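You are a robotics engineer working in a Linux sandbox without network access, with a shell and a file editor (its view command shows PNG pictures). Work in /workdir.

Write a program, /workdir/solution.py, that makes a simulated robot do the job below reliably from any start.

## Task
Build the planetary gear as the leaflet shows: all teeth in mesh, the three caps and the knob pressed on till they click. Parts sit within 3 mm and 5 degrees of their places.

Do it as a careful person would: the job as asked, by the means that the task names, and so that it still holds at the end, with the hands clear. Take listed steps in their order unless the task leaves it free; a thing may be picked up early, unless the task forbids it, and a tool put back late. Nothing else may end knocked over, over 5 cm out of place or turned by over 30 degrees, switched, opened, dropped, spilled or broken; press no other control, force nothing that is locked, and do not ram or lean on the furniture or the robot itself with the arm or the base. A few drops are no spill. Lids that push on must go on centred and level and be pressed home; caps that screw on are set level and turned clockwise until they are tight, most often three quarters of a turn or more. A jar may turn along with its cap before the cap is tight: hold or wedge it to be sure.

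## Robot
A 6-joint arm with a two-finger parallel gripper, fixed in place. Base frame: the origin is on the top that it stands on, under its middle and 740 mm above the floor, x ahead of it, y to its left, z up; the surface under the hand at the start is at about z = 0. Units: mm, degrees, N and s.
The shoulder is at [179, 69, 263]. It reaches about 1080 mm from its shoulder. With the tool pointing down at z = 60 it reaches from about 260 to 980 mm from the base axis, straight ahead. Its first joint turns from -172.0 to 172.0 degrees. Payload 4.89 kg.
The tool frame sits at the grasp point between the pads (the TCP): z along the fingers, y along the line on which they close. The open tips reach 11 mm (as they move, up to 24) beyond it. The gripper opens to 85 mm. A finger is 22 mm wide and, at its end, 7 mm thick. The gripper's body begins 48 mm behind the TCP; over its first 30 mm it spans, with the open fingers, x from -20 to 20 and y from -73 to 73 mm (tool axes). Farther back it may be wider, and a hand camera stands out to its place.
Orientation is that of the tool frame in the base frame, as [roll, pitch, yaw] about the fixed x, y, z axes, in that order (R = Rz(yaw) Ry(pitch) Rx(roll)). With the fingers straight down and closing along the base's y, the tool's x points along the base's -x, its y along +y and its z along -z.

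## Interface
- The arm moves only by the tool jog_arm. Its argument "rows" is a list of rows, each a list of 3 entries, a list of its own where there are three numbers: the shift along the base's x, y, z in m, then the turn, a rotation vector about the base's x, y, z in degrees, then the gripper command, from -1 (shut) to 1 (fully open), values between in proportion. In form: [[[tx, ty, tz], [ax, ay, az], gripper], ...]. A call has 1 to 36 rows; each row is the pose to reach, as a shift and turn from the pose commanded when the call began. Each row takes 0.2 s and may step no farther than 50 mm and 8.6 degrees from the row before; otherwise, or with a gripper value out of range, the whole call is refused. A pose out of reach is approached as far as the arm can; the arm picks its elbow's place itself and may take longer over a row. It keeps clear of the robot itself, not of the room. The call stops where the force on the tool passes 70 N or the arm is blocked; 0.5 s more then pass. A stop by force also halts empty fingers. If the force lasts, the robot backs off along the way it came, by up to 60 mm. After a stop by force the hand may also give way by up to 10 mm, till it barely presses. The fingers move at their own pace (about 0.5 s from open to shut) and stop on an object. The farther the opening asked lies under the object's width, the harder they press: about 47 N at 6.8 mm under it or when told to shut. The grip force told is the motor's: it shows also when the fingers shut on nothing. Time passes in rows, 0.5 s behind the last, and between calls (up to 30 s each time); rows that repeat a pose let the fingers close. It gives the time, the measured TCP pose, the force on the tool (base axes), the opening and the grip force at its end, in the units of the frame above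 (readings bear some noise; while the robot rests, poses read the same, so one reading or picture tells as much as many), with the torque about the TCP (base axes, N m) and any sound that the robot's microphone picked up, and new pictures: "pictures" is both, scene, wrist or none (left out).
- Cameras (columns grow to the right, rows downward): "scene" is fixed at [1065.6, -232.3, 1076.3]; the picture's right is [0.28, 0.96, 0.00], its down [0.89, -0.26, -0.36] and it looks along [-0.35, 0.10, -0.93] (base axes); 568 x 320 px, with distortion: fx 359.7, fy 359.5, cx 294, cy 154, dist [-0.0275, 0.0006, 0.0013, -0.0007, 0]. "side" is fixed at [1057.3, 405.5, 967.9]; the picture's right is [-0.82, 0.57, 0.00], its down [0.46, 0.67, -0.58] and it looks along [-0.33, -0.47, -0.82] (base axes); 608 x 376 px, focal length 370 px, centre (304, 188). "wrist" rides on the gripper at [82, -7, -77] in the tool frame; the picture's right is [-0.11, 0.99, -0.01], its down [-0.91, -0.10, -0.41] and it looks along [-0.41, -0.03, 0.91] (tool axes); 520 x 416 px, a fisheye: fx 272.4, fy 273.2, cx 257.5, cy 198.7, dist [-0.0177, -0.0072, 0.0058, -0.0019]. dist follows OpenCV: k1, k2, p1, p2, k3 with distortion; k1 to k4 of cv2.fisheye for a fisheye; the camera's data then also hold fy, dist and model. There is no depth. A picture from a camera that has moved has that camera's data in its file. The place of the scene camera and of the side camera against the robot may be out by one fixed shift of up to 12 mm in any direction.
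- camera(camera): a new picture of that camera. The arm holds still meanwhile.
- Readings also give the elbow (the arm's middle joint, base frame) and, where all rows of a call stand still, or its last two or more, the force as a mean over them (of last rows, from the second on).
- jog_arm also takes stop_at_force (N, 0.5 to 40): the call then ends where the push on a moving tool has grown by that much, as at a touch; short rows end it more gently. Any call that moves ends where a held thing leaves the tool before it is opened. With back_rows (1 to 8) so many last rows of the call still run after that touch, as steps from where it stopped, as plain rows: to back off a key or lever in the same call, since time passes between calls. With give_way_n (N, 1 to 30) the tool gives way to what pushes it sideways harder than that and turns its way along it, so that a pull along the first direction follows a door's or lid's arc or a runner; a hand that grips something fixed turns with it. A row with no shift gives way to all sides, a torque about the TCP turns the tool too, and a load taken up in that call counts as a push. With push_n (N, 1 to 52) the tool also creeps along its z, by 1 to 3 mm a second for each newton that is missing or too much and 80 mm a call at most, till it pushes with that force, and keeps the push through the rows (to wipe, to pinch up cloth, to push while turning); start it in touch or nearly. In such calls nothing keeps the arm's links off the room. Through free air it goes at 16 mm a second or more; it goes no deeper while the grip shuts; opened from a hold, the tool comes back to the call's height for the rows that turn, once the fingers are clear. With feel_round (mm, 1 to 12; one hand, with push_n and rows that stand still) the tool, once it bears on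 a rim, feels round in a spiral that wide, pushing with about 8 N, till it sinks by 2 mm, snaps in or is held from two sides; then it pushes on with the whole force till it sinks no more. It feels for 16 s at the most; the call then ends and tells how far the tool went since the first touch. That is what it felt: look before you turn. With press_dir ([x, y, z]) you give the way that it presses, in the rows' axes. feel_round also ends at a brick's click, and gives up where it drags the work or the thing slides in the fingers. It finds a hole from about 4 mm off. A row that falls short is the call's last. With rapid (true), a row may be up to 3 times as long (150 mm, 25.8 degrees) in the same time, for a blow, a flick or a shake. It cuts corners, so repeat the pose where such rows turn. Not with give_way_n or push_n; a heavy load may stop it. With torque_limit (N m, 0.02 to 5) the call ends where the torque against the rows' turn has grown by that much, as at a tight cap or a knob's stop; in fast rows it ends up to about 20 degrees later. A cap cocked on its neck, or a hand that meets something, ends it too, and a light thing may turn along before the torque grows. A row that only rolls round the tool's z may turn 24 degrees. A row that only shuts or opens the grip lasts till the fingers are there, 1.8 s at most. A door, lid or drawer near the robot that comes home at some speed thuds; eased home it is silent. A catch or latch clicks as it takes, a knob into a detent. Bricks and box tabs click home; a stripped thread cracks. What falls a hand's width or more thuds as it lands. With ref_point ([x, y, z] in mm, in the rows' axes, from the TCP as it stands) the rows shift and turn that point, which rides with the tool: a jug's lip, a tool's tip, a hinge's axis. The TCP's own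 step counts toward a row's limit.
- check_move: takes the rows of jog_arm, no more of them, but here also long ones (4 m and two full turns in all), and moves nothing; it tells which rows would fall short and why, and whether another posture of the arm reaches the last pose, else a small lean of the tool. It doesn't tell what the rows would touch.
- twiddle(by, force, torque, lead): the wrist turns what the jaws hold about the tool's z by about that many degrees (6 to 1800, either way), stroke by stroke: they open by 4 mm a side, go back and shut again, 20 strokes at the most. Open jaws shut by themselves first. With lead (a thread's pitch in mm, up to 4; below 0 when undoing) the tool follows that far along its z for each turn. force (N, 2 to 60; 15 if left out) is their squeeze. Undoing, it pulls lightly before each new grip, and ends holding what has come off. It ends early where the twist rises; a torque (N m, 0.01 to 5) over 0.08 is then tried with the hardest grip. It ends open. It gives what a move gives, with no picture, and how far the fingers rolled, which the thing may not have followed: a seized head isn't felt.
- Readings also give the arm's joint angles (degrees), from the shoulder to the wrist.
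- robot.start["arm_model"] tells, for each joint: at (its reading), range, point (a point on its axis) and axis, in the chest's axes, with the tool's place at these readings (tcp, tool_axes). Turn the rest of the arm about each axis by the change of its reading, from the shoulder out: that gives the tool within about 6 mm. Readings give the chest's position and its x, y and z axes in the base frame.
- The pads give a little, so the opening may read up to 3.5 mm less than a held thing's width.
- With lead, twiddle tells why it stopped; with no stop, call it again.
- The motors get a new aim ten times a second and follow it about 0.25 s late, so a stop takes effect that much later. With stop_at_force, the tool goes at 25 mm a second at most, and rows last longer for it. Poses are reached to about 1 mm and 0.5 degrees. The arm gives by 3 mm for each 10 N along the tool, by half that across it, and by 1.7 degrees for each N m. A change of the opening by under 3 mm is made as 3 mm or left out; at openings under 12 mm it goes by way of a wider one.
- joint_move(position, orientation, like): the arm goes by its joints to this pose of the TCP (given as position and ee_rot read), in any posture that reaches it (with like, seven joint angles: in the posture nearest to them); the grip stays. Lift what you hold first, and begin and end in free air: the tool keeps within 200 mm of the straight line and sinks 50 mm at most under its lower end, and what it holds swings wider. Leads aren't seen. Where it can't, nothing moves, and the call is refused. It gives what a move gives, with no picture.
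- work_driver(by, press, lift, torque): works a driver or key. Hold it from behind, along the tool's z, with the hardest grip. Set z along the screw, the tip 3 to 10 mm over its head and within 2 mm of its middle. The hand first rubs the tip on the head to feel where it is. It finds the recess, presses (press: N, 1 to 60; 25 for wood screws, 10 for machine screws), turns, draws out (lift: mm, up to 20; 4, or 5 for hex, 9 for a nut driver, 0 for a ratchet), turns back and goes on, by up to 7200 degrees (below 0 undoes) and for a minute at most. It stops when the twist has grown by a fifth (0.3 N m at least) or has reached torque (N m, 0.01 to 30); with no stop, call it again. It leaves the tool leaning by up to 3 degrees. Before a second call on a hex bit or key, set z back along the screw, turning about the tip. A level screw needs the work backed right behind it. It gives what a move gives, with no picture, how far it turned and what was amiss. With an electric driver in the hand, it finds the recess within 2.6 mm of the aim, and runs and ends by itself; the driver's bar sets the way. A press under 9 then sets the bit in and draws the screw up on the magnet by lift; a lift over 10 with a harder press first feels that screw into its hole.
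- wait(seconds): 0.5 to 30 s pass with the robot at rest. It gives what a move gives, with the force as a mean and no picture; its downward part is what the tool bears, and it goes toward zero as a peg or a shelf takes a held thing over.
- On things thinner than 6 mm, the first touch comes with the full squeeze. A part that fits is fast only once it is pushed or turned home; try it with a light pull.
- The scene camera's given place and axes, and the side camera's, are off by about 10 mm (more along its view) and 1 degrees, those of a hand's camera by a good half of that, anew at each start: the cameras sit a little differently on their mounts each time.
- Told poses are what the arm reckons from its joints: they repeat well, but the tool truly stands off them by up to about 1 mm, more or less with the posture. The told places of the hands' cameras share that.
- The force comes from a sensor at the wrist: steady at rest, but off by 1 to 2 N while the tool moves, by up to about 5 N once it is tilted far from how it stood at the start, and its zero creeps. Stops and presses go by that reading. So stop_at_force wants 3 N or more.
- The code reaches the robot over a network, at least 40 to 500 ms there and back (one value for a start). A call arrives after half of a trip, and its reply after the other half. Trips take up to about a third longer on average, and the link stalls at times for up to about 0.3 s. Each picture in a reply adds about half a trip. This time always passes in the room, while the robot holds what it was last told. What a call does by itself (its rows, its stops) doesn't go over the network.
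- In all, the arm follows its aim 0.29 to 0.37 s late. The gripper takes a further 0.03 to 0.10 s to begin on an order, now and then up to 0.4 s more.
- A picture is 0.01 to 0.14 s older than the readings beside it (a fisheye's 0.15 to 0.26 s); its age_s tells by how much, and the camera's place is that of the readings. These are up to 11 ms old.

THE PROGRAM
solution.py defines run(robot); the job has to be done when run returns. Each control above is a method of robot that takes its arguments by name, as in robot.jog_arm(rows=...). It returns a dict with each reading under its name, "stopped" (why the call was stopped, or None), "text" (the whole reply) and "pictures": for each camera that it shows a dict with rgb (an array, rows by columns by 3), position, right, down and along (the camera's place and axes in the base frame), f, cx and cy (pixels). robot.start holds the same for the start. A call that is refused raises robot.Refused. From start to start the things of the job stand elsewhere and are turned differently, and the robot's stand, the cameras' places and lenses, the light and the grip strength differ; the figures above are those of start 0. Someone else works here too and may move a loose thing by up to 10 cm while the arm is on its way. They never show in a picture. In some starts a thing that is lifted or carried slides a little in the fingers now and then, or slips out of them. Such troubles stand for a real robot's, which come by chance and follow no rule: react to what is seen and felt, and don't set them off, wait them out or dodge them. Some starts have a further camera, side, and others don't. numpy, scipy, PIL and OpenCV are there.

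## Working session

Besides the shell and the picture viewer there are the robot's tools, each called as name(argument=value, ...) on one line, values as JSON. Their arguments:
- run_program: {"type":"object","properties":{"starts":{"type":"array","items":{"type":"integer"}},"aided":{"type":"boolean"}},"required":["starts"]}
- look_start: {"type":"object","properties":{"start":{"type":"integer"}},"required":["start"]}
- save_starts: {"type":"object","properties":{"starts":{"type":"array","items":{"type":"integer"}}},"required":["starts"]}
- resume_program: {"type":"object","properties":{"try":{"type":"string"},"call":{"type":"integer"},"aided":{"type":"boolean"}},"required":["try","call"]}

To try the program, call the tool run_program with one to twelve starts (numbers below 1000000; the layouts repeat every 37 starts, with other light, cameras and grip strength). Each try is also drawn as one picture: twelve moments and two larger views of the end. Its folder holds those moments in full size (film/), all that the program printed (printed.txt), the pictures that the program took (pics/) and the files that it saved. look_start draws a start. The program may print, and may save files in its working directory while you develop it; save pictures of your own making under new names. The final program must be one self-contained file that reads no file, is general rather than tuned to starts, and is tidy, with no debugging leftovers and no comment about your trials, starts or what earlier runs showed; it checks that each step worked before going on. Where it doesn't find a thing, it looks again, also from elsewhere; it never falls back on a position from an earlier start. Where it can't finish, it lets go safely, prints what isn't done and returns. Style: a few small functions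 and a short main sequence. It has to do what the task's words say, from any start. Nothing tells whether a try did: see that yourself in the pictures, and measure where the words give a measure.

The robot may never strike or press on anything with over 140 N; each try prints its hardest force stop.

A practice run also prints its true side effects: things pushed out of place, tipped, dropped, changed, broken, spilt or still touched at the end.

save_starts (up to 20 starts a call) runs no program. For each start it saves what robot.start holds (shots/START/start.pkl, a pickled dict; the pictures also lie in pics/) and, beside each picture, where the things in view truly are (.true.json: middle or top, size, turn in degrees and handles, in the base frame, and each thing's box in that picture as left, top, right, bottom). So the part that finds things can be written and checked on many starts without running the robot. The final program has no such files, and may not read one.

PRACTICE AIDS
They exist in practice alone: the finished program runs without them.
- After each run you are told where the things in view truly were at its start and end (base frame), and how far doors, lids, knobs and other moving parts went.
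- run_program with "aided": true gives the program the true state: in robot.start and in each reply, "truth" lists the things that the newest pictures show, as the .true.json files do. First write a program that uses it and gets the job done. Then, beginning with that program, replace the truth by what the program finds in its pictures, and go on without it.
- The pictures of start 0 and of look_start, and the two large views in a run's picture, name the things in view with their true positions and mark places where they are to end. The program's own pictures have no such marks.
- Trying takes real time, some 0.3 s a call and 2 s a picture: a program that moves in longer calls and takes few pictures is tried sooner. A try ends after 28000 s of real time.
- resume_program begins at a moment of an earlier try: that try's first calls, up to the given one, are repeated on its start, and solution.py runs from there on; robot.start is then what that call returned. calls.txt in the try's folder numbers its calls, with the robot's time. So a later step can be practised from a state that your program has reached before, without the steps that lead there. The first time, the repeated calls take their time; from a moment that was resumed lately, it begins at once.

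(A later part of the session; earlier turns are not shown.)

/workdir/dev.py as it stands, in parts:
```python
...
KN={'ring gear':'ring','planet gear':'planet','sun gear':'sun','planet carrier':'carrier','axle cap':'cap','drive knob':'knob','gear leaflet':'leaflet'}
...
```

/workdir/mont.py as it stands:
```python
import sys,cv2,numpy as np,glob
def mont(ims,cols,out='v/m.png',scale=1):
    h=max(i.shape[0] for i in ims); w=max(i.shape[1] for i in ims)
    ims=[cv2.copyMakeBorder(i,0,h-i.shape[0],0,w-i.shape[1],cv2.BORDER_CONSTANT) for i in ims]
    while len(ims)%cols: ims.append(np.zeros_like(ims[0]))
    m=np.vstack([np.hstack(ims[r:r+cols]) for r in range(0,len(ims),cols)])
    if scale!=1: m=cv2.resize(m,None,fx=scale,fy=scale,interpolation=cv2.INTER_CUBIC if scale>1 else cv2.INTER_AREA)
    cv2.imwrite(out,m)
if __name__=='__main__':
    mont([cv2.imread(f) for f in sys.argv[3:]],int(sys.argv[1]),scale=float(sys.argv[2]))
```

View /workdir/start0/pics/000_scene.png

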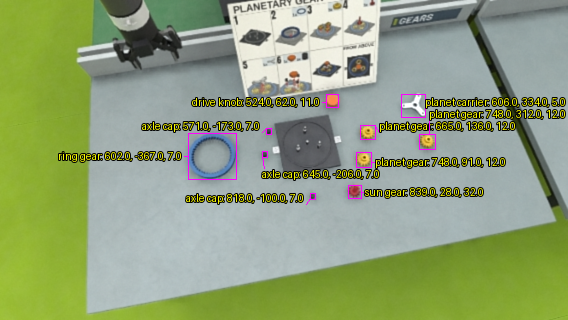

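run_program(starts=[13,14,15,16,17,18,19,20,21,22,23,24], aided=true)

```text
start 13: the program ran to its end; ended at 446 s after 286 calls; force stops 0; side effects: none; picture: runs/014_start13/film.png
truly, at the start (base frame, mm): ring gear middle [625.0, -78.0, -2.0], turned 139.0 degrees; planet gear middle [769.0, 426.0, 4.0], turned -105.0 degrees; planet gear middle [885.0, 438.0, 4.0], turned 146.0 degrees; planet gear middle [863.0, 624.0, 4.0], turned -5.0 degrees; sun gear middle [781.0, 126.0, 24.0], turned -160.0 degrees; planet carrier middle [667.0, 585.0, -4.0], turned -74.0 degrees; axle cap middle [813.0, -75.0, -1.0], turned -92.0 degrees; axle cap middle [829.0, 174.0, -1.0], turned 26.0 degrees; axle cap middle [776.0, 358.0, -1.0], turned -166.0 degrees; drive knob middle [645.0, 414.0, 3.0], turned -36.0 degrees; gear leaflet middle [440.0, 304.0, 115.0], turned 80.0 degrees
truly, at the end (base frame, mm): ring gear middle [704.0, 260.0, 10.0], turned 112.0 degrees; planet gear middle [666.0, 264.0, 15.0], turned -107.0 degrees; planet gear middle [720.0, 225.0, 15.0], turned 134.0 degrees; planet gear middle [727.0, 291.0, 15.0], turned -130.0 degrees; sun gear middle [704.0, 260.0, 35.0], turned -166.0 degrees; planet carrier middle [710.0, 267.0, 33.0], turned -37.0 degrees; axle cap middle [727.0, 290.0, 45.0], turned -113.0 degrees; axle cap middle [666.0, 264.0, 45.0], turned 93.0 degrees; axle cap middle [719.0, 225.0, 45.0], turned -126.0 degrees; drive knob middle [704.0, 260.0, 69.0], turned -32.0 degrees; gear leaflet middle [440.0, 304.0, 115.0], turned 80.0 degrees
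The planetary gear is built.

start 14: the program ran to its end; ended at 535 s after 332 calls; force stops 0; side effects: none; picture: runs/014_start14/film.png
truly, at the start (base frame, mm): ring gear middle [610.0, 3.0, -2.0], turned -165.0 degrees; planet gear middle [821.0, 392.0, 4.0], turned -4.0 degrees; planet gear middle [577.0, 659.0, 4.0], turned -166.0 degrees; planet gear middle [544.0, 214.0, 4.0], turned -1.0 degrees; sun gear middle [741.0, 79.0, 26.0], turned 35.0 degrees; planet carrier middle [654.0, 504.0, -4.0], turned -104.0 degrees; axle cap middle [790.0, 203.0, -1.0], turned -76.0 degrees; axle cap middle [665.0, 175.0, -1.0], turned -25.0 degrees; axle cap middle [700.0, 172.0, -1.0], turned 96.0 degrees; drive knob middle [854.0, 503.0, 3.0], turned 22.0 degrees; gear leaflet middle [392.0, 308.0, 121.0], turned 94.0 degrees
truly, at the end (base frame, mm): ring gear middle [678.0, 330.0, 11.0], turned -132.0 degrees; planet gear middle [636.0, 326.0, 17.0], turned -17.0 degrees; planet gear middle [702.0, 294.0, 17.0], turned -160.0 degrees; planet gear middle [697.0, 367.0, 17.0], turned -39.0 degrees; sun gear middle [679.0, 329.0, 39.0], turned 44.0 degrees; planet carrier middle [684.0, 320.0, 36.0], turned -146.0 degrees; axle cap middle [636.0, 326.0, 50.0], turned 165.0 degrees; axle cap middle [702.0, 294.0, 50.0], turned -60.0 degrees; axle cap middle [697.0, 367.0, 50.0], turned 66.0 degrees; drive knob middle [679.0, 329.0, 76.0], turned 10.0 degrees; gear leaflet middle [392.0, 308.0, 121.0], turned 94.0 degrees
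Trying again: the planet does not go down on its seat.
The planetary gear is built.

start 15: the program ran to its end; ended at 399 s after 236 calls; force stops 0; side effects: none; picture: runs/014_start15/film.png
truly, at the start (base frame, mm): ring gear middle [698.0, -48.0, 3.0], turned -147.0 degrees; planet gear middle [579.0, 457.0, 9.0], turned -34.0 degrees; planet gear middle [780.0, 568.0, 9.0], turned 53.0 degrees; planet gear middle [830.0, 688.0, 9.0], turned 45.0 degrees; sun gear middle [863.0, 174.0, 31.0], turned -5.0 degrees; planet carrier middle [599.0, 611.0, 1.0], turned -142.0 degrees; axle cap middle [938.0, 104.0, 4.0], turned 62.0 degrees; axle cap middle [877.0, 327.0, 4.0], turned -92.0 degrees; axle cap middle [704.0, 129.0, 4.0], turned -13.0 degrees; drive knob middle [931.0, 525.0, 8.0], turned 0.0 degrees; gear leaflet middle [445.0, 171.0, 122.0], turned 88.0 degrees
truly, at the end (base frame, mm): ring gear middle [731.0, 299.0, 15.0], turned -159.0 degrees; planet gear middle [690.0, 299.0, 22.0], turned -15.0 degrees; planet gear middle [754.0, 265.0, 22.0], turned 53.0 degrees; planet gear middle [830.0, 688.0, 9.0], turned 45.0 degrees; sun gear middle [863.0, 174.0, 31.0], turned -5.0 degrees; planet carrier middle [599.0, 611.0, 1.0], turned -142.0 degrees; axle cap middle [938.0, 104.0, 4.0], turned 62.0 degrees; axle cap middle [877.0, 327.0, 4.0], turned -92.0 degrees; axle cap middle [704.0, 129.0, 4.0], turned -13.0 degrees; drive knob middle [931.0, 525.0, 8.0], turned 0.0 degrees; gear leaflet middle [445.0, 171.0, 122.0], turned 88.0 degrees
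Trying again: the arm did not get there (stopped in row 10: the held thing left the tool; the commanded pose is now the measured one).
Trying again: the arm did not get there (stopped in row 6: the held thing left the tool; the commanded pose is now the measured one).
Trying again: the hand cannot get at the planet.
Trying again: the hand cannot get at the planet.
Trying again: the hand cannot get at the planet.
Trying again: the hand cannot get at the planet.
Trying again: the hand cannot get at the planet.
Trying again: the hand cannot get at the planet.
Trying again: the hand cannot get at the planet.
Stopped: the planet could not be fitted. Not fitted: planet, sun, carrier, cap, cap, cap, knob.

start 16: the program ran to its end; ended at 519 s after 290 calls; force stops 0; side effects: none; picture: runs/014_start16/film.png
truly, at the start (base frame, mm): ring gear middle [712.0, -55.0, 3.0], turned 78.0 degrees; planet gear middle [628.0, 367.0, 9.0], turned -41.0 degrees; planet gear middle [752.0, 586.0, 9.0], turned 154.0 degrees; planet gear middle [861.0, 98.0, 9.0], turned 171.0 degrees; sun gear middle [975.0, -109.0, 28.0], turned 28.0 degrees; planet carrier middle [763.0, 435.0, 1.0], turned -51.0 degrees; axle cap middle [846.0, 235.0, 4.0], turned 113.0 degrees; axle cap middle [657.0, 481.0, 4.0], turned -61.0 degrees; axle cap middle [917.0, 190.0, 4.0], turned 92.0 degrees; drive knob middle [601.0, 241.0, 8.0], turned -179.0 degrees; gear leaflet middle [425.0, 234.0, 119.0], turned 87.0 degrees
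truly, at the end (base frame, mm): ring gear middle [719.0, 214.0, 14.0], turned 70.0 degrees; planet gear middle [681.0, 213.0, 20.0], turned -69.0 degrees; planet gear middle [738.0, 247.0, 20.0], turned 51.0 degrees; planet gear middle [738.0, 181.0, 20.0], turned -117.0 degrees; sun gear middle [719.0, 213.0, 39.0], turned 41.0 degrees; planet carrier middle [724.0, 205.0, 37.0], turned -149.0 degrees; axle cap middle [681.0, 213.0, 49.0], turned 113.0 degrees; axle cap middle [737.0, 246.0, 49.0], turned -148.0 degrees; axle cap middle [738.0, 181.0, 49.0], turned 104.0 degrees; drive knob middle [719.0, 213.0, 73.0], turned 139.0 degrees; gear leaflet middle [425.0, 234.0, 119.0], turned 87.0 degrees
The planetary gear is built.

start 17: the program ran to its end; ended at 469 s after 297 calls; force stops 0; side effects: none; picture: runs/014_start17/film.png
truly, at the start (base frame, mm): ring gear middle [254.0, 796.0, 3.0], turned -71.0 degrees; planet gear middle [307.0, 226.0, 9.0], turned 96.0 degrees; planet gear middle [291.0, 436.0, 9.0], turned -91.0 degrees; planet gear middle [213.0, 388.0, 9.0], turned 150.0 degrees; sun gear middle [96.0, 605.0, 30.0], turned -22.0 degrees; planet carrier middle [-11.0, 399.0, 1.0], turned 3.0 degrees; axle cap middle [50.0, 532.0, 4.0], turned 176.0 degrees; axle cap middle [277.0, 966.0, 4.0], turned 77.0 degrees; axle cap middle [43.0, 761.0, 4.0], turned 20.0 degrees; drive knob middle [323.0, 316.0, 8.0], turned 168.0 degrees; gear leaflet middle [503.0, 580.0, 121.0], turned -82.0 degrees
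truly, at the end (base frame, mm): ring gear middle [220.0, 603.0, 15.0], turned -50.0 degrees; planet gear middle [201.0, 568.0, 21.0], turned 180.0 degrees; planet gear middle [259.0, 604.0, 21.0], turned -109.0 degrees; planet gear middle [199.0, 637.0, 21.0], turned 107.0 degrees; sun gear middle [219.0, 604.0, 41.0], turned -69.0 degrees; planet carrier middle [214.0, 612.0, 39.0], turned 32.0 degrees; axle cap middle [259.0, 605.0, 52.0], turned 147.0 degrees; axle cap middle [201.0, 568.0, 52.0], turned -147.0 degrees; axle cap middle [199.0, 637.0, 52.0], turned -72.0 degrees; drive knob middle [219.0, 604.0, 77.0], turned -146.0 degrees; gear leaflet middle [503.0, 580.0, 121.0], turned -82.0 degrees
Trying again: the ring has moved.
The planetary gear is built.

start 18: the program ran to its end; ended at 714 s after 366 calls; force stops 0; side effects: none; picture: runs/014_start18/film.png
truly, at the start (base frame, mm): ring gear middle [668.0, -95.0, 5.0], turned 45.0 degrees; planet gear middle [730.0, 449.0, 11.0], turned 109.0 degrees; planet gear middle [629.0, 752.0, 11.0], turned 66.0 degrees; planet gear middle [901.0, 568.0, 11.0], turned 67.0 degrees; sun gear middle [779.0, 146.0, 31.0], turned -167.0 degrees; planet carrier middle [436.0, 624.0, 3.0], turned 23.0 degrees; axle cap middle [646.0, 187.0, 6.0], turned -90.0 degrees; axle cap middle [571.0, 417.0, 6.0], turned -42.0 degrees; axle cap middle [833.0, 27.0, 6.0], turned -141.0 degrees; drive knob middle [616.0, 154.0, 10.0], turned 133.0 degrees; gear leaflet middle [374.0, 199.0, 135.0], turned 92.0 degrees
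truly, at the end (base frame, mm): ring gear middle [665.0, 287.0, 17.0], turned 26.0 degrees; planet gear middle [625.0, 288.0, 23.0], turned 120.0 degrees; planet gear middle [684.0, 254.0, 23.0], turned 141.0 degrees; planet gear middle [684.0, 322.0, 23.0], turned -51.0 degrees; sun gear middle [665.0, 288.0, 43.0], turned -161.0 degrees; planet carrier middle [669.0, 296.0, 41.0], turned -29.0 degrees; axle cap middle [646.0, 187.0, 6.0], turned -90.0 degrees; axle cap middle [625.0, 287.0, 54.0], turned 22.0 degrees; axle cap middle [684.0, 254.0, 54.0], turned -167.0 degrees; drive knob middle [615.0, 152.0, 10.0], turned 132.0 degrees; gear leaflet middle [374.0, 199.0, 135.0], turned 92.0 degrees
Trying again: the ring has moved.
Trying again: the hand cannot get at the planet.
Trying again: the fingers met something beside the cap.
Trying again: the fingers met something beside the cap.
Trying again: the fingers met something beside the cap.
Trying again: the fingers met something beside the cap.
Trying again: the fingers met something beside the cap.
Trying again: the fingers met something beside the cap.
Stopped: the cap could not be fitted. Not fitted: cap, knob.

start 19: the program ran to its end; ended at 458 s after 295 calls; force stops 0; side effects: none; picture: runs/014_start19/film.png
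truly, at the start (base frame, mm): ring gear middle [585.0, -66.0, -3.0], turned 79.0 degrees; planet gear middle [539.0, 74.0, 3.0], turned -155.0 degrees; planet gear middle [806.0, 376.0, 3.0], turned 53.0 degrees; planet gear middle [556.0, 323.0, 3.0], turned -106.0 degrees; sun gear middle [944.0, -59.0, 25.0], turned 76.0 degrees; planet carrier middle [546.0, 453.0, -5.0], turned -76.0 degrees; axle cap middle [790.0, 115.0, -2.0], turned 56.0 degrees; axle cap middle [782.0, 303.0, -2.0], turned 129.0 degrees; axle cap middle [681.0, 554.0, -2.0], turned -144.0 degrees; drive knob middle [792.0, 43.0, 2.0], turned 93.0 degrees; gear leaflet middle [383.0, 221.0, 117.0], turned 91.0 degrees
truly, at the end (base frame, mm): ring gear middle [675.0, 207.0, 10.0], turned 73.0 degrees; planet gear middle [698.0, 173.0, 16.0], turned 147.0 degrees; planet gear middle [693.0, 245.0, 16.0], turned 123.0 degrees; planet gear middle [634.0, 204.0, 16.0], turned -116.0 degrees; sun gear middle [676.0, 207.0, 37.0], turned 80.0 degrees; planet carrier middle [682.0, 199.0, 34.0], turned -146.0 degrees; axle cap middle [634.0, 204.0, 48.0], turned -91.0 degrees; axle cap middle [699.0, 173.0, 48.0], turned 59.0 degrees; axle cap middle [693.0, 244.0, 48.0], turned 127.0 degrees; drive knob middle [676.0, 207.0, 74.0], turned 113.0 degrees; gear leaflet middle [383.0, 221.0, 117.0], turned 91.0 degrees
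The planetary gear is built.

start 20: the program ran to its end; ended at 443 s after 284 calls; force stops 0; side effects: none; picture: runs/014_start20/film.png
truly, at the start (base frame, mm): ring gear middle [552.0, -34.0, 4.0], turned -28.0 degrees; planet gear middle [667.0, 625.0, 10.0], turned 67.0 degrees; planet gear middle [817.0, 423.0, 10.0], turned 111.0 degrees; planet gear middle [620.0, 494.0, 10.0], turned -158.0 degrees; sun gear middle [787.0, -89.0, 31.0], turned 132.0 degrees; planet carrier middle [516.0, 600.0, 2.0], turned -148.0 degrees; axle cap middle [718.0, 157.0, 5.0], turned 138.0 degrees; axle cap middle [631.0, 120.0, 5.0], turned 1.0 degrees; axle cap middle [599.0, 728.0, 5.0], turned -160.0 degrees; drive knob middle [907.0, 236.0, 9.0], turned -114.0 degrees; gear leaflet middle [425.0, 302.0, 123.0], turned 85.0 degrees
truly, at the end (base frame, mm): ring gear middle [678.0, 313.0, 16.0], turned 27.0 degrees; planet gear middle [697.0, 349.0, 22.0], turned 24.0 degrees; planet gear middle [637.0, 312.0, 22.0], turned 121.0 degrees; planet gear middle [698.0, 278.0, 22.0], turned -120.0 degrees; sun gear middle [678.0, 313.0, 43.0], turned 136.0 degrees; planet carrier middle [683.0, 304.0, 41.0], turned -148.0 degrees; axle cap middle [637.0, 312.0, 54.0], turned 50.0 degrees; axle cap middle [698.0, 278.0, 54.0], turned -10.0 degrees; axle cap middle [697.0, 349.0, 54.0], turned 154.0 degrees; drive knob middle [678.0, 313.0, 79.0], turned -98.0 degrees; gear leaflet middle [425.0, 302.0, 123.0], turned 85.0 degrees
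The planetary gear is built.

start 21: the program ran to its end; ended at 402 s after 262 calls; force stops 0; side effects: none; picture: runs/014_start21/film.png
truly, at the start (base frame, mm): ring gear middle [644.0, 45.0, -2.0], turned 98.0 degrees; planet gear middle [856.0, 341.0, 4.0], turned 177.0 degrees; planet gear middle [808.0, 425.0, 4.0], turned 13.0 degrees; planet gear middle [640.0, 421.0, 4.0], turned -99.0 degrees; sun gear middle [544.0, 349.0, 25.0], turned 20.0 degrees; planet carrier middle [659.0, 537.0, -4.0], turned 122.0 degrees; axle cap middle [783.0, -35.0, -1.0], turned 162.0 degrees; axle cap middle [680.0, 700.0, -1.0], turned 110.0 degrees; axle cap middle [836.0, 214.0, -1.0], turned 162.0 degrees; drive knob middle [759.0, 126.0, 3.0], turned 165.0 degrees; gear leaflet middle [412.0, 311.0, 114.0], turned 88.0 degrees
truly, at the end (base frame, mm): ring gear middle [697.0, 276.0, 10.0], turned 132.0 degrees; planet gear middle [716.0, 312.0, 16.0], turned 123.0 degrees; planet gear middle [720.0, 241.0, 16.0], turned 27.0 degrees; planet gear middle [657.0, 273.0, 16.0], turned -94.0 degrees; sun gear middle [698.0, 275.0, 37.0], turned 17.0 degrees; planet carrier middle [687.0, 275.0, 35.0], turned 92.0 degrees; axle cap middle [720.0, 241.0, 48.0], turned 135.0 degrees; axle cap middle [680.0, 700.0, -1.0], turned 110.0 degrees; axle cap middle [657.0, 273.0, 48.0], turned 17.0 degrees; drive knob middle [698.0, 275.0, 74.0], turned 170.0 degrees; gear leaflet middle [412.0, 311.0, 114.0], turned 88.0 degrees
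Trying again: the cap has moved.
The planetary gear is built.

start 22: the program ran to its end; ended at 1071 s after 479 calls; force stops 0; side effects: none; picture: runs/014_start22/film.png
truly, at the start (base frame, mm): ring gear middle [176.0, -712.0, 6.0], turned -156.0 degrees; planet gear middle [611.0, -523.0, 12.0], turned 179.0 degrees; planet gear middle [818.0, -388.0, 12.0], turned -60.0 degrees; planet gear middle [703.0, -408.0, 12.0], turned -78.0 degrees; sun gear middle [124.0, -884.0, 33.0], turned 26.0 degrees; planet carrier middle [590.0, -431.0, 4.0], turned -157.0 degrees; axle cap middle [422.0, -799.0, 7.0], turned -135.0 degrees; axle cap middle [277.0, -854.0, 7.0], turned -115.0 degrees; axle cap middle [647.0, -619.0, 7.0], turned 63.0 degrees; drive knob middle [567.0, -672.0, 11.0], turned 21.0 degrees; gear leaflet middle [263.0, -365.0, 142.0], turned 43.0 degrees
truly, at the end (base frame, mm): ring gear middle [436.0, -586.0, 18.0], turned -151.0 degrees; planet gear middle [409.0, -555.0, 24.0], turned 145.0 degrees; planet gear middle [476.0, -578.0, 24.0], turned -120.0 degrees; planet gear middle [423.0, -624.0, 24.0], turned -24.0 degrees; sun gear middle [436.0, -586.0, 45.0], turned 56.0 degrees; planet carrier middle [446.0, -583.0, 42.0], turned -79.0 degrees; axle cap middle [409.0, -555.0, 55.0], turned -31.0 degrees; axle cap middle [335.0, -677.0, 7.0], turned 33.0 degrees; axle cap middle [423.0, -624.0, 55.0], turned 92.0 degrees; drive knob middle [567.0, -672.0, 11.0], turned 21.0 degrees; gear leaflet middle [263.0, -365.0, 142.0], turned 43.0 degrees
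Trying again: the arm did not get there (stopped in row 7: the held thing left the tool; the commanded pose is now the measured one).
Trying again: no cap is in sight.
Trying again: no cap is in sight.
Trying again: the cap has moved.
Trying again: no cap is in sight.
Trying again: the fingers did not get hold of the cap.
Stopped: the cap could not be fitted. Not fitted: cap, knob.

start 23: the program ran to its end; ended at 1054 s after 612 calls; force stops 0; side effects: none; picture: runs/014_start23/film.png
truly, at the start (base frame, mm): ring gear middle [837.0, -399.0, 3.0], turned 120.0 degrees; planet gear middle [828.0, -265.0, 8.0], turned -169.0 degrees; planet gear middle [401.0, -399.0, 8.0], turned -175.0 degrees; planet gear middle [584.0, -131.0, 8.0], turned -44.0 degrees; sun gear middle [678.0, -135.0, 28.0], turned -110.0 degrees; planet carrier middle [105.0, -404.0, 1.0], turned 147.0 degrees; axle cap middle [680.0, -193.0, 4.0], turned 80.0 degrees; axle cap middle [236.0, -142.0, 4.0], turned 168.0 degrees; axle cap middle [911.0, -219.0, 4.0], turned 151.0 degrees; drive knob middle [452.0, -142.0, 7.0], turned -138.0 degrees; gear leaflet middle [510.0, -557.0, 134.0], turned -179.0 degrees
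truly, at the end (base frame, mm): ring gear middle [538.0, -279.0, 14.0], turned -180.0 degrees; planet gear middle [570.0, -259.0, 20.0], turned 146.0 degrees; planet gear middle [503.0, -261.0, 20.0], turned 171.0 degrees; planet gear middle [538.0, -317.0, 20.0], turned -116.0 degrees; sun gear middle [537.0, -279.0, 40.0], turned -143.0 degrees; planet carrier middle [546.0, -274.0, 37.0], turned -58.0 degrees; axle cap middle [538.0, -317.0, 50.0], turned 13.0 degrees; axle cap middle [413.0, -380.0, 3.0], turned -168.0 degrees; axle cap middle [570.0, -259.0, 50.0], turned 97.0 degrees; drive knob middle [452.0, -142.0, 7.0], turned -138.0 degrees; gear leaflet middle [510.0, -557.0, 134.0], turned -179.0 degrees
Trying again: the arm did not get there (stopped in row 13: the held thing left the tool; the commanded pose is now the measured one).
Trying again: the cap has moved.
Trying again: the arm did not get there (stopped in row 10: the held thing left the tool; the commanded pose is now the measured one).
Trying again: no cap is in sight.
Trying again: no cap is in sight.
Trying again: no cap is in sight.
Trying again: no cap is in sight.
Trying again: no cap is in sight.
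Trying again: no cap is in sight.
Stopped: the cap could not be fitted. Not fitted: cap, knob.

start 24: the program ran to its end; ended at 448 s after 281 calls; force stops 0; side effects: none; picture: runs/014_start24/film.png
truly, at the start (base frame, mm): ring gear middle [824.0, -369.0, 1.0], turned 12.0 degrees; planet gear middle [331.0, -9.0, 7.0], turned -92.0 degrees; planet gear middle [271.0, -388.0, 7.0], turned -4.0 degrees; planet gear middle [260.0, -296.0, 7.0], turned 169.0 degrees; sun gear middle [700.0, -212.0, 27.0], turned -11.0 degrees; planet carrier middle [138.0, -307.0, -1.0], turned 143.0 degrees; axle cap middle [741.0, -59.0, 2.0], turned 39.0 degrees; axle cap middle [635.0, -369.0, 2.0], turned -33.0 degrees; axle cap middle [795.0, -137.0, 2.0], turned -16.0 degrees; drive knob middle [277.0, -121.0, 6.0], turned -48.0 degrees
truly, at the end (base frame, mm): ring gear middle [503.0, -245.0, 13.0], turned 5.0 degrees; planet gear middle [469.0, -226.0, 19.0], turned -150.0 degrees; planet gear middle [537.0, -226.0, 19.0], turned 44.0 degrees; planet gear middle [503.0, -285.0, 19.0], turned -174.0 degrees; sun gear middle [503.0, -246.0, 39.0], turned -16.0 degrees; planet carrier middle [503.0, -256.0, 36.0], turned -180.0 degrees; axle cap middle [537.0, -226.0, 49.0], turned -35.0 degrees; axle cap middle [503.0, -285.0, 49.0], turned 45.0 degrees; axle cap middle [469.0, -226.0, 49.0], turned -89.0 degrees; drive knob middle [503.0, -246.0, 74.0], turned -93.0 degrees; gear leaflet middle [517.0, -540.0, 125.0], turned -178.0 degrees
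The planetary gear is built.
```

run_program(starts=[25,26,27,28,29,30,31,32,33,34,35,36], aided=true)

```text
start 25: the program ran to its end; ended at 450 s after 277 calls; force stops 0; side effects: none; picture: runs/015_start25/film.png
truly, at the start (base frame, mm): ring gear middle [589.0, 1.0, -3.0], turned 139.0 degrees; planet gear middle [763.0, 540.0, 3.0], turned -45.0 degrees; planet gear middle [633.0, 591.0, 3.0], turned 101.0 degrees; planet gear middle [847.0, 58.0, 3.0], turned -147.0 degrees; sun gear middle [768.0, 449.0, 24.0], turned -151.0 degrees; planet carrier middle [609.0, 504.0, -5.0], turned 86.0 degrees; axle cap middle [704.0, 752.0, -2.0], turned -152.0 degrees; axle cap middle [811.0, 317.0, -2.0], turned 104.0 degrees; axle cap middle [875.0, -21.0, -2.0], turned -88.0 degrees; drive knob middle [551.0, 209.0, 2.0], turned -31.0 degrees; gear leaflet middle [385.0, 401.0, 114.0], turned 91.0 degrees
truly, at the end (base frame, mm): ring gear middle [682.0, 281.0, 9.0], turned -165.0 degrees; planet gear middle [642.0, 280.0, 15.0], turned -55.0 degrees; planet gear middle [703.0, 246.0, 15.0], turned 138.0 degrees; planet gear middle [702.0, 316.0, 15.0], turned -172.0 degrees; sun gear middle [682.0, 280.0, 36.0], turned -156.0 degrees; planet carrier middle [672.0, 280.0, 34.0], turned 91.0 degrees; axle cap middle [704.0, 752.0, -2.0], turned -152.0 degrees; axle cap middle [642.0, 280.0, 47.0], turned -71.0 degrees; axle cap middle [703.0, 245.0, 47.0], turned -97.0 degrees; drive knob middle [682.0, 280.0, 73.0], turned 16.0 degrees; gear leaflet middle [385.0, 401.0, 114.0], turned 91.0 degrees
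Trying again: the cap has moved.
The planetary gear is built.

start 26: the program ran to its end; ended at 496 s after 308 calls; force stops 0; side effects: none; picture: runs/015_start26/film.png
truly, at the start (base frame, mm): ring gear middle [800.0, -336.0, -2.0], turned 175.0 degrees; planet gear middle [292.0, -107.0, 4.0], turned -176.0 degrees; planet gear middle [366.0, -328.0, 4.0], turned 77.0 degrees; planet gear middle [514.0, -458.0, 4.0], turned -93.0 degrees; sun gear middle [569.0, -146.0, 26.0], turned 152.0 degrees; planet carrier middle [226.0, -393.0, -4.0], turned 132.0 degrees; axle cap middle [610.0, -178.0, -1.0], turned -62.0 degrees; axle cap middle [792.0, -121.0, -1.0], turned -79.0 degrees; axle cap middle [645.0, -442.0, -1.0], turned -149.0 degrees; drive knob middle [392.0, -236.0, 3.0], turned -116.0 degrees
truly, at the end (base frame, mm): ring gear middle [553.0, -309.0, 10.0], turned -152.0 degrees; planet gear middle [518.0, -286.0, 16.0], turned -174.0 degrees; planet gear middle [590.0, -290.0, 16.0], turned 89.0 degrees; planet gear middle [550.0, -351.0, 16.0], turned -103.0 degrees; sun gear middle [553.0, -309.0, 38.0], turned 158.0 degrees; planet carrier middle [553.0, -320.0, 35.0], turned 177.0 degrees; axle cap middle [550.0, -351.0, 49.0], turned -53.0 degrees; axle cap middle [518.0, -286.0, 49.0], turned 22.0 degrees; axle cap middle [590.0, -290.0, 49.0], turned 149.0 degrees; drive knob middle [553.0, -309.0, 75.0], turned -108.0 degrees; gear leaflet middle [566.0, -591.0, 118.0], turned -180.0 degrees
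Trying again: the planet has moved.
The planetary gear is built.

start 27: the program ran to its end; ended at 480 s after 277 calls; force stops 0; side effects: none; picture: runs/015_start27/film.png
truly, at the start (base frame, mm): ring gear middle [797.0, -209.0, 7.0], turned 102.0 degrees; planet gear middle [427.0, 48.0, 14.0], turned -175.0 degrees; planet gear middle [440.0, -260.0, 14.0], turned 178.0 degrees; planet gear middle [643.0, -266.0, 14.0], turned 49.0 degrees; sun gear middle [910.0, -67.0, 36.0], turned 35.0 degrees; planet carrier middle [320.0, 120.0, 5.0], turned 31.0 degrees; axle cap middle [539.0, -282.0, 8.0], turned -104.0 degrees; axle cap middle [819.0, -22.0, 8.0], turned -21.0 degrees; axle cap middle [937.0, -128.0, 8.0], turned 11.0 degrees; drive knob middle [372.0, -149.0, 13.0], turned 140.0 degrees; gear leaflet middle [583.0, -420.0, 141.0], turned 175.0 degrees
truly, at the end (base frame, mm): ring gear middle [556.0, -132.0, 20.0], turned 121.0 degrees; planet gear middle [519.0, -108.0, 26.0], turned -152.0 degrees; planet gear middle [552.0, -175.0, 26.0], turned -176.0 degrees; planet gear middle [594.0, -113.0, 26.0], turned -9.0 degrees; sun gear middle [555.0, -132.0, 49.0], turned 40.0 degrees; planet carrier middle [546.0, -126.0, 46.0], turned 56.0 degrees; axle cap middle [552.0, -175.0, 60.0], turned -106.0 degrees; axle cap middle [594.0, -113.0, 60.0], turned -101.0 degrees; axle cap middle [519.0, -108.0, 60.0], turned 113.0 degrees; drive knob middle [555.0, -132.0, 87.0], turned 153.0 degrees; gear leaflet middle [583.0, -420.0, 141.0], turned 175.0 degrees
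The planetary gear is built.

start 28: the program ran to its end; ended at 903 s after 533 calls; force stops 0; side effects: none; picture: runs/015_start28/film.png
truly, at the start (base frame, mm): ring gear middle [618.0, 55.0, -1.0], turned -91.0 degrees; planet gear middle [845.0, 482.0, 5.0], turned 87.0 degrees; planet gear middle [604.0, 675.0, 5.0], turned -25.0 degrees; planet gear middle [772.0, 453.0, 5.0], turned -116.0 degrees; sun gear middle [732.0, -33.0, 25.0], turned -176.0 degrees; planet carrier middle [619.0, 467.0, -3.0], turned 16.0 degrees; axle cap middle [563.0, 152.0, 0.0], turned -85.0 degrees; axle cap middle [941.0, 138.0, 0.0], turned -27.0 degrees; axle cap middle [837.0, -120.0, 0.0], turned 23.0 degrees; drive knob middle [596.0, 304.0, 4.0], turned -110.0 degrees; gear leaflet middle [448.0, 292.0, 127.0], turned 85.0 degrees
truly, at the end (base frame, mm): ring gear middle [735.0, 267.0, 10.0], turned -13.0 degrees; planet gear middle [751.0, 232.0, 16.0], turned 142.0 degrees; planet gear middle [757.0, 297.0, 16.0], turned -76.0 degrees; planet gear middle [696.0, 270.0, 16.0], turned -147.0 degrees; sun gear middle [735.0, 266.0, 36.0], turned -143.0 degrees; planet carrier middle [741.0, 274.0, 33.0], turned -36.0 degrees; axle cap middle [563.0, 152.0, 0.0], turned -85.0 degrees; axle cap middle [877.0, 109.0, 0.0], turned -142.0 degrees; axle cap middle [697.0, 270.0, 46.0], turned 122.0 degrees; drive knob middle [596.0, 304.0, 4.0], turned -110.0 degrees; gear leaflet middle [448.0, 292.0, 127.0], turned 85.0 degrees
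Trying again: the arm did not get there (stopped in row 6: the held thing left the tool; the commanded pose is now the measured one).
Trying again: no cap is in sight.
Trying again: no cap is in sight.
Trying again: no cap is in sight.
Trying again: no cap is in sight.
Trying again: no cap is in sight.
Trying again: no cap is in sight.
Stopped: the cap could not be fitted. Not fitted: cap, cap, knob.

start 29: the program ran to its end; ended at 452 s after 306 calls; force stops 0; side effects: none; picture: runs/015_start29/film.png
truly, at the start (base frame, mm): ring gear middle [760.0, -116.0, 5.0], turned 156.0 degrees; planet gear middle [786.0, 330.0, 11.0], turned 14.0 degrees; planet gear middle [875.0, 287.0, 11.0], turned -113.0 degrees; planet gear middle [662.0, 412.0, 11.0], turned -46.0 degrees; sun gear middle [842.0, -242.0, 31.0], turned -6.0 degrees; planet carrier middle [745.0, 561.0, 3.0], turned 158.0 degrees; axle cap middle [926.0, 142.0, 6.0], turned 33.0 degrees; axle cap middle [922.0, 98.0, 6.0], turned -159.0 degrees; axle cap middle [864.0, 2.0, 6.0], turned 35.0 degrees; drive knob middle [616.0, 240.0, 10.0], turned 8.0 degrees; gear leaflet middle [481.0, 63.0, 124.0], turned 89.0 degrees
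truly, at the end (base frame, mm): ring gear middle [760.0, 173.0, 16.0], turned 160.0 degrees; planet gear middle [782.0, 140.0, 22.0], turned -41.0 degrees; planet gear middle [722.0, 169.0, 22.0], turned -137.0 degrees; planet gear middle [777.0, 207.0, 22.0], turned -135.0 degrees; sun gear middle [761.0, 172.0, 42.0], turned 45.0 degrees; planet carrier middle [766.0, 164.0, 39.0], turned -146.0 degrees; axle cap middle [782.0, 140.0, 52.0], turned 52.0 degrees; axle cap middle [722.0, 169.0, 52.0], turned -65.0 degrees; axle cap middle [777.0, 207.0, 52.0], turned 10.0 degrees; drive knob middle [761.0, 172.0, 76.0], turned -42.0 degrees; gear leaflet middle [481.0, 63.0, 124.0], turned 89.0 degrees
Trying again: the cap has moved.
The planetary gear is built.

start 30: the program ran to its end; ended at 554 s after 287 calls; force stops 0; side effects: none; picture: runs/015_start30/film.png
truly, at the start (base frame, mm): ring gear middle [825.0, -235.0, 1.0], turned -168.0 degrees; planet gear middle [417.0, -113.0, 8.0], turned -4.0 degrees; planet gear middle [352.0, -366.0, 8.0], turned 64.0 degrees; planet gear middle [548.0, -57.0, 8.0], turned -166.0 degrees; sun gear middle [702.0, -289.0, 30.0], turned -172.0 degrees; planet carrier middle [190.0, -318.0, -1.0], turned -101.0 degrees; axle cap middle [624.0, -83.0, 2.0], turned -28.0 degrees; axle cap middle [687.0, -194.0, 2.0], turned -75.0 degrees; axle cap middle [847.0, -110.0, 2.0], turned -8.0 degrees; drive knob middle [399.0, -195.0, 7.0], turned -10.0 degrees
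truly, at the end (base frame, mm): ring gear middle [551.0, -259.0, 14.0], turned 160.0 degrees; planet gear middle [588.0, -237.0, 20.0], turned -27.0 degrees; planet gear middle [513.0, -239.0, 20.0], turned 43.0 degrees; planet gear middle [552.0, -302.0, 20.0], turned 164.0 degrees; sun gear middle [551.0, -260.0, 43.0], turned 167.0 degrees; planet carrier middle [561.0, -254.0, 40.0], turned -58.0 degrees; axle cap middle [587.0, -237.0, 54.0], turned -85.0 degrees; axle cap middle [553.0, -302.0, 54.0], turned -12.0 degrees; axle cap middle [513.0, -240.0, 54.0], turned 102.0 degrees; drive knob middle [551.0, -260.0, 81.0], turned -8.0 degrees; gear leaflet middle [520.0, -538.0, 127.0], turned -174.0 degrees
The planetary gear is built.

start 31: the program ran to its end; ended at 450 s after 285 calls; force stops 0; side effects: none; picture: runs/015_start31/film.png
truly, at the start (base frame, mm): ring gear middle [328.0, -87.0, 1.0], turned 104.0 degrees; planet gear middle [678.0, -335.0, 7.0], turned 147.0 degrees; planet gear middle [829.0, -540.0, 7.0], turned -21.0 degrees; planet gear middle [348.0, -313.0, 7.0], turned 77.0 degrees; sun gear middle [583.0, -179.0, 27.0], turned -154.0 degrees; planet carrier middle [674.0, -468.0, -1.0], turned -33.0 degrees; axle cap middle [545.0, -150.0, 2.0], turned 179.0 degrees; axle cap middle [396.0, -231.0, 2.0], turned 37.0 degrees; axle cap middle [519.0, -567.0, 2.0], turned 126.0 degrees; drive knob middle [386.0, -383.0, 6.0], turned 26.0 degrees
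truly, at the end (base frame, mm): ring gear middle [517.0, -305.0, 13.0], turned 161.0 degrees; planet gear middle [547.0, -279.0, 19.0], turned -163.0 degrees; planet gear middle [524.0, -345.0, 19.0], turned -42.0 degrees; planet gear middle [479.0, -291.0, 19.0], turned 78.0 degrees; sun gear middle [517.0, -305.0, 39.0], turned 173.0 degrees; planet carrier middle [524.0, -298.0, 37.0], turned -50.0 degrees; axle cap middle [547.0, -279.0, 50.0], turned 159.0 degrees; axle cap middle [479.0, -292.0, 50.0], turned 48.0 degrees; axle cap middle [524.0, -345.0, 50.0], turned 75.0 degrees; drive knob middle [517.0, -305.0, 75.0], turned 22.0 degrees; gear leaflet middle [709.0, -81.0, 127.0], turned -51.0 degrees
The planetary gear is built.

start 32: the program ran to its end; ended at 578 s after 297 calls; force stops 0; side effects: none; picture: runs/015_start32/film.png
truly, at the start (base frame, mm): ring gear middle [675.0, -133.0, -2.0], turned 28.0 degrees; planet gear middle [595.0, 563.0, 5.0], turned 153.0 degrees; planet gear middle [735.0, 372.0, 5.0], turned -49.0 degrees; planet gear middle [543.0, 396.0, 5.0], turned 172.0 degrees; sun gear middle [836.0, 47.0, 27.0], turned 155.0 degrees; planet carrier middle [746.0, 568.0, -4.0], turned 79.0 degrees; axle cap middle [662.0, 18.0, -1.0], turned -53.0 degrees; axle cap middle [711.0, 57.0, -1.0], turned 13.0 degrees; axle cap middle [619.0, 50.0, -1.0], turned 34.0 degrees; drive knob middle [840.0, 265.0, 3.0], turned -117.0 degrees; gear leaflet middle [401.0, 206.0, 129.0], turned 93.0 degrees
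truly, at the end (base frame, mm): ring gear middle [682.0, 211.0, 11.0], turned 20.0 degrees; planet gear middle [702.0, 249.0, 17.0], turned 50.0 degrees; planet gear middle [640.0, 208.0, 17.0], turned -70.0 degrees; planet gear middle [706.0, 175.0, 17.0], turned 74.0 degrees; sun gear middle [683.0, 211.0, 39.0], turned 170.0 degrees; planet carrier middle [672.0, 210.0, 37.0], turned 93.0 degrees; axle cap middle [702.0, 248.0, 51.0], turned 53.0 degrees; axle cap middle [640.0, 209.0, 51.0], turned -77.0 degrees; axle cap middle [706.0, 175.0, 51.0], turned 20.0 degrees; drive knob middle [683.0, 211.0, 77.0], turned -160.0 degrees; gear leaflet middle [401.0, 206.0, 129.0], turned 93.0 degrees
The planetary gear is built.

start 33: the program ran to its end; ended at 523 s after 305 calls; force stops 0; side effects: none; picture: runs/015_start33/film.png
truly, at the start (base frame, mm): ring gear middle [457.0, -206.0, 2.0], turned 110.0 degrees; planet gear middle [455.0, -616.0, 9.0], turned 29.0 degrees; planet gear middle [448.0, -765.0, 9.0], turned -167.0 degrees; planet gear middle [189.0, -663.0, 9.0], turned 51.0 degrees; sun gear middle [120.0, -625.0, 31.0], turned 75.0 degrees; planet carrier middle [398.0, -904.0, 0.0], turned -161.0 degrees; axle cap middle [296.0, -378.0, 3.0], turned -100.0 degrees; axle cap middle [272.0, -314.0, 3.0], turned -3.0 degrees; axle cap middle [358.0, -380.0, 3.0], turned 15.0 degrees; drive knob middle [308.0, -782.0, 8.0], turned 86.0 degrees; gear leaflet middle [595.0, -522.0, 133.0], turned -88.0 degrees
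truly, at the end (base frame, mm): ring gear middle [302.0, -518.0, 15.0], turned 54.0 degrees; planet gear middle [280.0, -482.0, 21.0], turned 15.0 degrees; planet gear middle [281.0, -557.0, 21.0], turned -129.0 degrees; planet gear middle [344.0, -518.0, 21.0], turned 63.0 degrees; sun gear middle [302.0, -519.0, 44.0], turned 105.0 degrees; planet carrier middle [313.0, -518.0, 41.0], turned -88.0 degrees; axle cap middle [345.0, -518.0, 55.0], turned -7.0 degrees; axle cap middle [281.0, -557.0, 55.0], turned 59.0 degrees; axle cap middle [279.0, -482.0, 55.0], turned 61.0 degrees; drive knob middle [302.0, -519.0, 82.0], turned 90.0 degrees; gear leaflet middle [595.0, -522.0, 133.0], turned -88.0 degrees
Trying again: the arm did not get there (stopped in row 4: the held thing left the tool; the commanded pose is now the measured one).
The planetary gear is built.

start 34: the program ran to its end; ended at 490 s after 304 calls; force stops 0; side effects: none; picture: runs/015_start34/film.png
truly, at the start (base frame, mm): ring gear middle [618.0, -437.0, 4.0], turned -79.0 degrees; planet gear middle [642.0, 1.0, 10.0], turned 146.0 degrees; planet gear middle [915.0, -20.0, 10.0], turned 137.0 degrees; planet gear middle [597.0, -60.0, 10.0], turned -60.0 degrees; sun gear middle [526.0, -242.0, 31.0], turned -35.0 degrees; planet carrier middle [693.0, 192.0, 2.0], turned 63.0 degrees; axle cap middle [770.0, -118.0, 5.0], turned 103.0 degrees; axle cap middle [962.0, -410.0, 5.0], turned 136.0 degrees; axle cap middle [807.0, -427.0, 5.0], turned -100.0 degrees; drive knob middle [773.0, 129.0, 9.0], turned -55.0 degrees; gear leaflet middle [372.0, -194.0, 135.0], turned 88.0 degrees
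truly, at the end (base frame, mm): ring gear middle [662.0, -208.0, 16.0], turned -7.0 degrees; planet gear middle [683.0, -173.0, 22.0], turned 77.0 degrees; planet gear middle [681.0, -243.0, 22.0], turned -140.0 degrees; planet gear middle [622.0, -207.0, 22.0], turned -139.0 degrees; sun gear middle [662.0, -208.0, 43.0], turned 36.0 degrees; planet carrier middle [668.0, -199.0, 40.0], turned -31.0 degrees; axle cap middle [622.0, -207.0, 54.0], turned 74.0 degrees; axle cap middle [962.0, -410.0, 5.0], turned 136.0 degrees; axle cap middle [682.0, -243.0, 54.0], turned 5.0 degrees; drive knob middle [773.0, 129.0, 9.0], turned -55.0 degrees; gear leaflet middle [372.0, -194.0, 135.0], turned 88.0 degrees
Trying again: the hand cannot get at the cap.
Trying again: the hand cannot get at the cap.
Trying again: the hand cannot get at the cap.
Trying again: the hand cannot get at the cap.
Trying again: the hand cannot get at the cap.
Trying again: the hand cannot get at the cap.
Stopped: the cap could not be fitted. Not fitted: cap, knob.

start 35: the program ran to its end; ended at 532 s after 311 calls; force stops 0; side effects: none; picture: runs/015_start35/film.png
truly, at the start (base frame, mm): ring gear middle [753.0, -76.0, 0.0], turned -173.0 degrees; planet gear middle [677.0, 390.0, 6.0], turned -37.0 degrees; planet gear middle [802.0, 297.0, 6.0], turned -122.0 degrees; planet gear middle [903.0, 129.0, 6.0], turned 120.0 degrees; sun gear middle [943.0, 35.0, 25.0], turned 41.0 degrees; planet carrier middle [997.0, 287.0, -2.0], turned -84.0 degrees; axle cap middle [871.0, -182.0, 1.0], turned 176.0 degrees; axle cap middle [936.0, 421.0, 1.0], turned 163.0 degrees; axle cap middle [988.0, 36.0, 1.0], turned -75.0 degrees; drive knob middle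 [656.0, -221.0, 5.0], turned 106.0 degrees; gear leaflet middle [477.0, 54.0, 123.0], turned 85.0 degrees
truly, at the end (base frame, mm): ring gear middle [764.0, 121.0, 11.0], turned 101.0 degrees; planet gear middle [786.0, 152.0, 17.0], turned 4.0 degrees; planet gear middle [781.0, 87.0, 17.0], turned -141.0 degrees; planet gear middle [726.0, 124.0, 17.0], turned 147.0 degrees; sun gear middle [764.0, 121.0, 37.0], turned 60.0 degrees; planet carrier middle [770.0, 129.0, 34.0], turned -34.0 degrees; axle cap middle [781.0, 87.0, 47.0], turned -159.0 degrees; axle cap middle [786.0, 152.0, 47.0], turned 175.0 degrees; axle cap middle [727.0, 124.0, 47.0], turned 69.0 degrees; drive knob middle [764.0, 121.0, 70.0], turned 123.0 degrees; gear leaflet middle [477.0, 54.0, 123.0], turned 85.0 degrees
Trying again: the cap has moved.
The planetary gear is built.

start 36: the program ran to its end; ended at 543 s after 312 calls; force stops 0; side effects: none; picture: runs/015_start36/film.png
truly, at the start (base frame, mm): ring gear middle [380.0, 60.0, 0.0], turned 62.0 degrees; planet gear middle [594.0, -367.0, 6.0], turned -178.0 degrees; planet gear middle [665.0, -485.0, 6.0], turned 66.0 degrees; planet gear middle [521.0, -315.0, 6.0], turned -67.0 degrees; sun gear middle [283.0, -257.0, 28.0], turned -30.0 degrees; planet carrier middle [918.0, -415.0, -2.0], turned -101.0 degrees; axle cap middle [391.0, -108.0, 1.0], turned 19.0 degrees; axle cap middle [637.0, -27.0, 1.0], turned 158.0 degrees; axle cap middle [350.0, -198.0, 1.0], turned -127.0 degrees; drive knob middle [751.0, -164.0, 5.0], turned -164.0 degrees; gear leaflet middle [675.0, 125.0, 123.0], turned -41.0 degrees
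truly, at the end (base frame, mm): ring gear middle [552.0, -145.0, 13.0], turned 76.0 degrees; planet gear middle [509.0, -138.0, 19.0], turned -129.0 degrees; planet gear middle [567.0, -186.0, 19.0], turned 15.0 degrees; planet gear middle [580.0, -112.0, 19.0], turned -57.0 degrees; sun gear middle [552.0, -145.0, 41.0], turned 33.0 degrees; planet carrier middle [556.0, -155.0, 38.0], turned -160.0 degrees; axle cap middle [510.0, -137.0, 53.0], turned 21.0 degrees; axle cap middle [580.0, -112.0, 53.0], turned 162.0 degrees; axle cap middle [566.0, -185.0, 53.0], turned -125.0 degrees; drive knob middle [552.0, -145.0, 80.0], turned -178.0 degrees; gear leaflet middle [675.0, 125.0, 123.0], turned -41.0 degrees
Trying again: the carrier has moved.
The planetary gear is built.
```

```bash
cd /workdir && ls runs/014_start22 runs/014_start22/film | head -40; cat > tr.py <<'E'
import sys,pickle,numpy as np
# tr.py run kind : how things of that kind moved
from dev import KN
R=pickle.load(open(f'runs/{sys.argv[1]}/rec.pkl','rb')); seen=set()
for n,L in enumerate(R['shots']):
    for t in L.get('truth',[]):
        if KN.get(t['name'])==sys.argv[2]:
            k=(tuple(np.round(np.array(t['centre'])/3).astype(int)),round(t['tilt']/5))
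            if k not in seen: seen.add(k); print(n,L['t'],t['centre'],'yaw',t['yaw'],'tilt',t['tilt'],t['size'])
E
for s in 014_start22 014_start23 015_start28; do echo $s; python3 tr.py $s cap; done
```

```text
runs/014_start22:
calls.txt
film
film.png
log.txt
moves.txt
pics
printed.txt
rec.pkl
solution.py

runs/014_start22/film:
00_0s.png
01_45s.png
02_84s.png
03_121s.png
04_173s.png
05_242s.png
06_375s.png
07_519s.png
08_675s.png
09_800s.png
10_937s.png
11_1071s.png
014_start22
0 4.6 [422.0, -799.0, 7.0] yaw -135.0 tilt 0 [16.0, 16.0, 16.0]
0 4.6 [277.0, -854.0, 7.0] yaw -115.0 tilt 0 [16.0, 16.0, 16.0]
0 4.6 [647.0, -619.0, 7.0] yaw 63.0 tilt 0 [16.0, 16.0, 16.0]
41 369.9 [422.0, -799.0, 32.0] yaw -135.0 tilt 0 [16.0, 16.0, 16.0]
42 376.9 [409.0, -555.0, 74.0] yaw -31.0 tilt 0 [16.0, 16.0, 16.0]
43 402.0 [409.0, -555.0, 55.0] yaw -31.0 tilt 0 [16.0, 16.0, 16.0]
46 420.5 [648.0, -619.0, 32.0] yaw 63.0 tilt 0 [16.0, 16.0, 16.0]
47 425.8 [423.0, -623.0, 75.0] yaw 92.0 tilt 0 [16.0, 16.0, 16.0]
48 454.1 [423.0, -624.0, 55.0] yaw 92.0 tilt 0 [16.0, 16.0, 16.0]
51 472.1 [277.0, -854.0, 31.0] yaw -115.0 tilt 0 [16.0, 16.0, 16.0]
52 487.3 [367.0, -694.0, 6.0] yaw 21.0 tilt 90 [16.0, 16.0, 16.0]
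126 1068.8 [335.0, -677.0, 7.0] yaw 33.0 tilt 0 [16.0, 16.0, 16.0]
014_start23
0 3.1 [680.0, -193.0, 4.0] yaw 80.0 tilt 0 [15.0, 15.0, 15.0]
0 3.1 [236.0, -142.0, 4.0] yaw 168.0 tilt 0 [15.0, 15.0, 15.0]
0 3.1 [911.0, -219.0, 4.0] yaw 151.0 tilt 0 [15.0, 15.0, 15.0]
50 374.4 [680.0, -193.0, 28.0] yaw 80.0 tilt 0 [15.0, 15.0, 15.0]
51 379.3 [539.0, -318.0, 68.0] yaw 12.0 tilt 0 [15.0, 15.0, 15.0]
52 403.8 [538.0, -317.0, 50.0] yaw 13.0 tilt 0 [15.0, 15.0, 15.0]
55 416.6 [236.0, -142.0, 29.0] yaw 168.0 tilt 0 [15.0, 15.0, 15.0]
56 428.1 [413.0, -380.0, 3.0] yaw -168.0 tilt 90 [15.0, 15.0, 15.0]
59 441.7 [910.0, -219.0, 28.0] yaw 151.0 tilt 0 [15.0, 15.0, 15.0]
60 445.8 [571.0, -257.0, 68.0] yaw 98.0 tilt 0 [15.0, 15.0, 15.0]
61 471.8 [570.0, -259.0, 50.0] yaw 97.0 tilt 0 [15.0, 15.0, 15.0]
015_start28
0 3.9 [563.0, 152.0, 0.0] yaw -85.0 tilt 0 [15.0, 15.0, 15.0]
0 3.9 [941.0, 138.0, 0.0] yaw -27.0 tilt 0 [15.0, 15.0, 15.0]
0 3.9 [837.0, -120.0, 0.0] yaw 23.0 tilt 0 [15.0, 15.0, 15.0]
41 296.8 [941.0, 138.0, 25.0] yaw -27.0 tilt 0 [15.0, 15.0, 15.0]
42 307.5 [877.0, 109.0, 0.0] yaw -142.0 tilt 90 [15.0, 15.0, 15.0]
45 321.4 [837.0, -120.0, 25.0] yaw 23.0 tilt 0 [15.0, 15.0, 15.0]
46 327.2 [697.0, 270.0, 64.0] yaw 122.0 tilt 0 [15.0, 15.0, 15.0]
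47 353.6 [697.0, 270.0, 46.0] yaw 122.0 tilt 0 [15.0, 15.0, 15.0]
```

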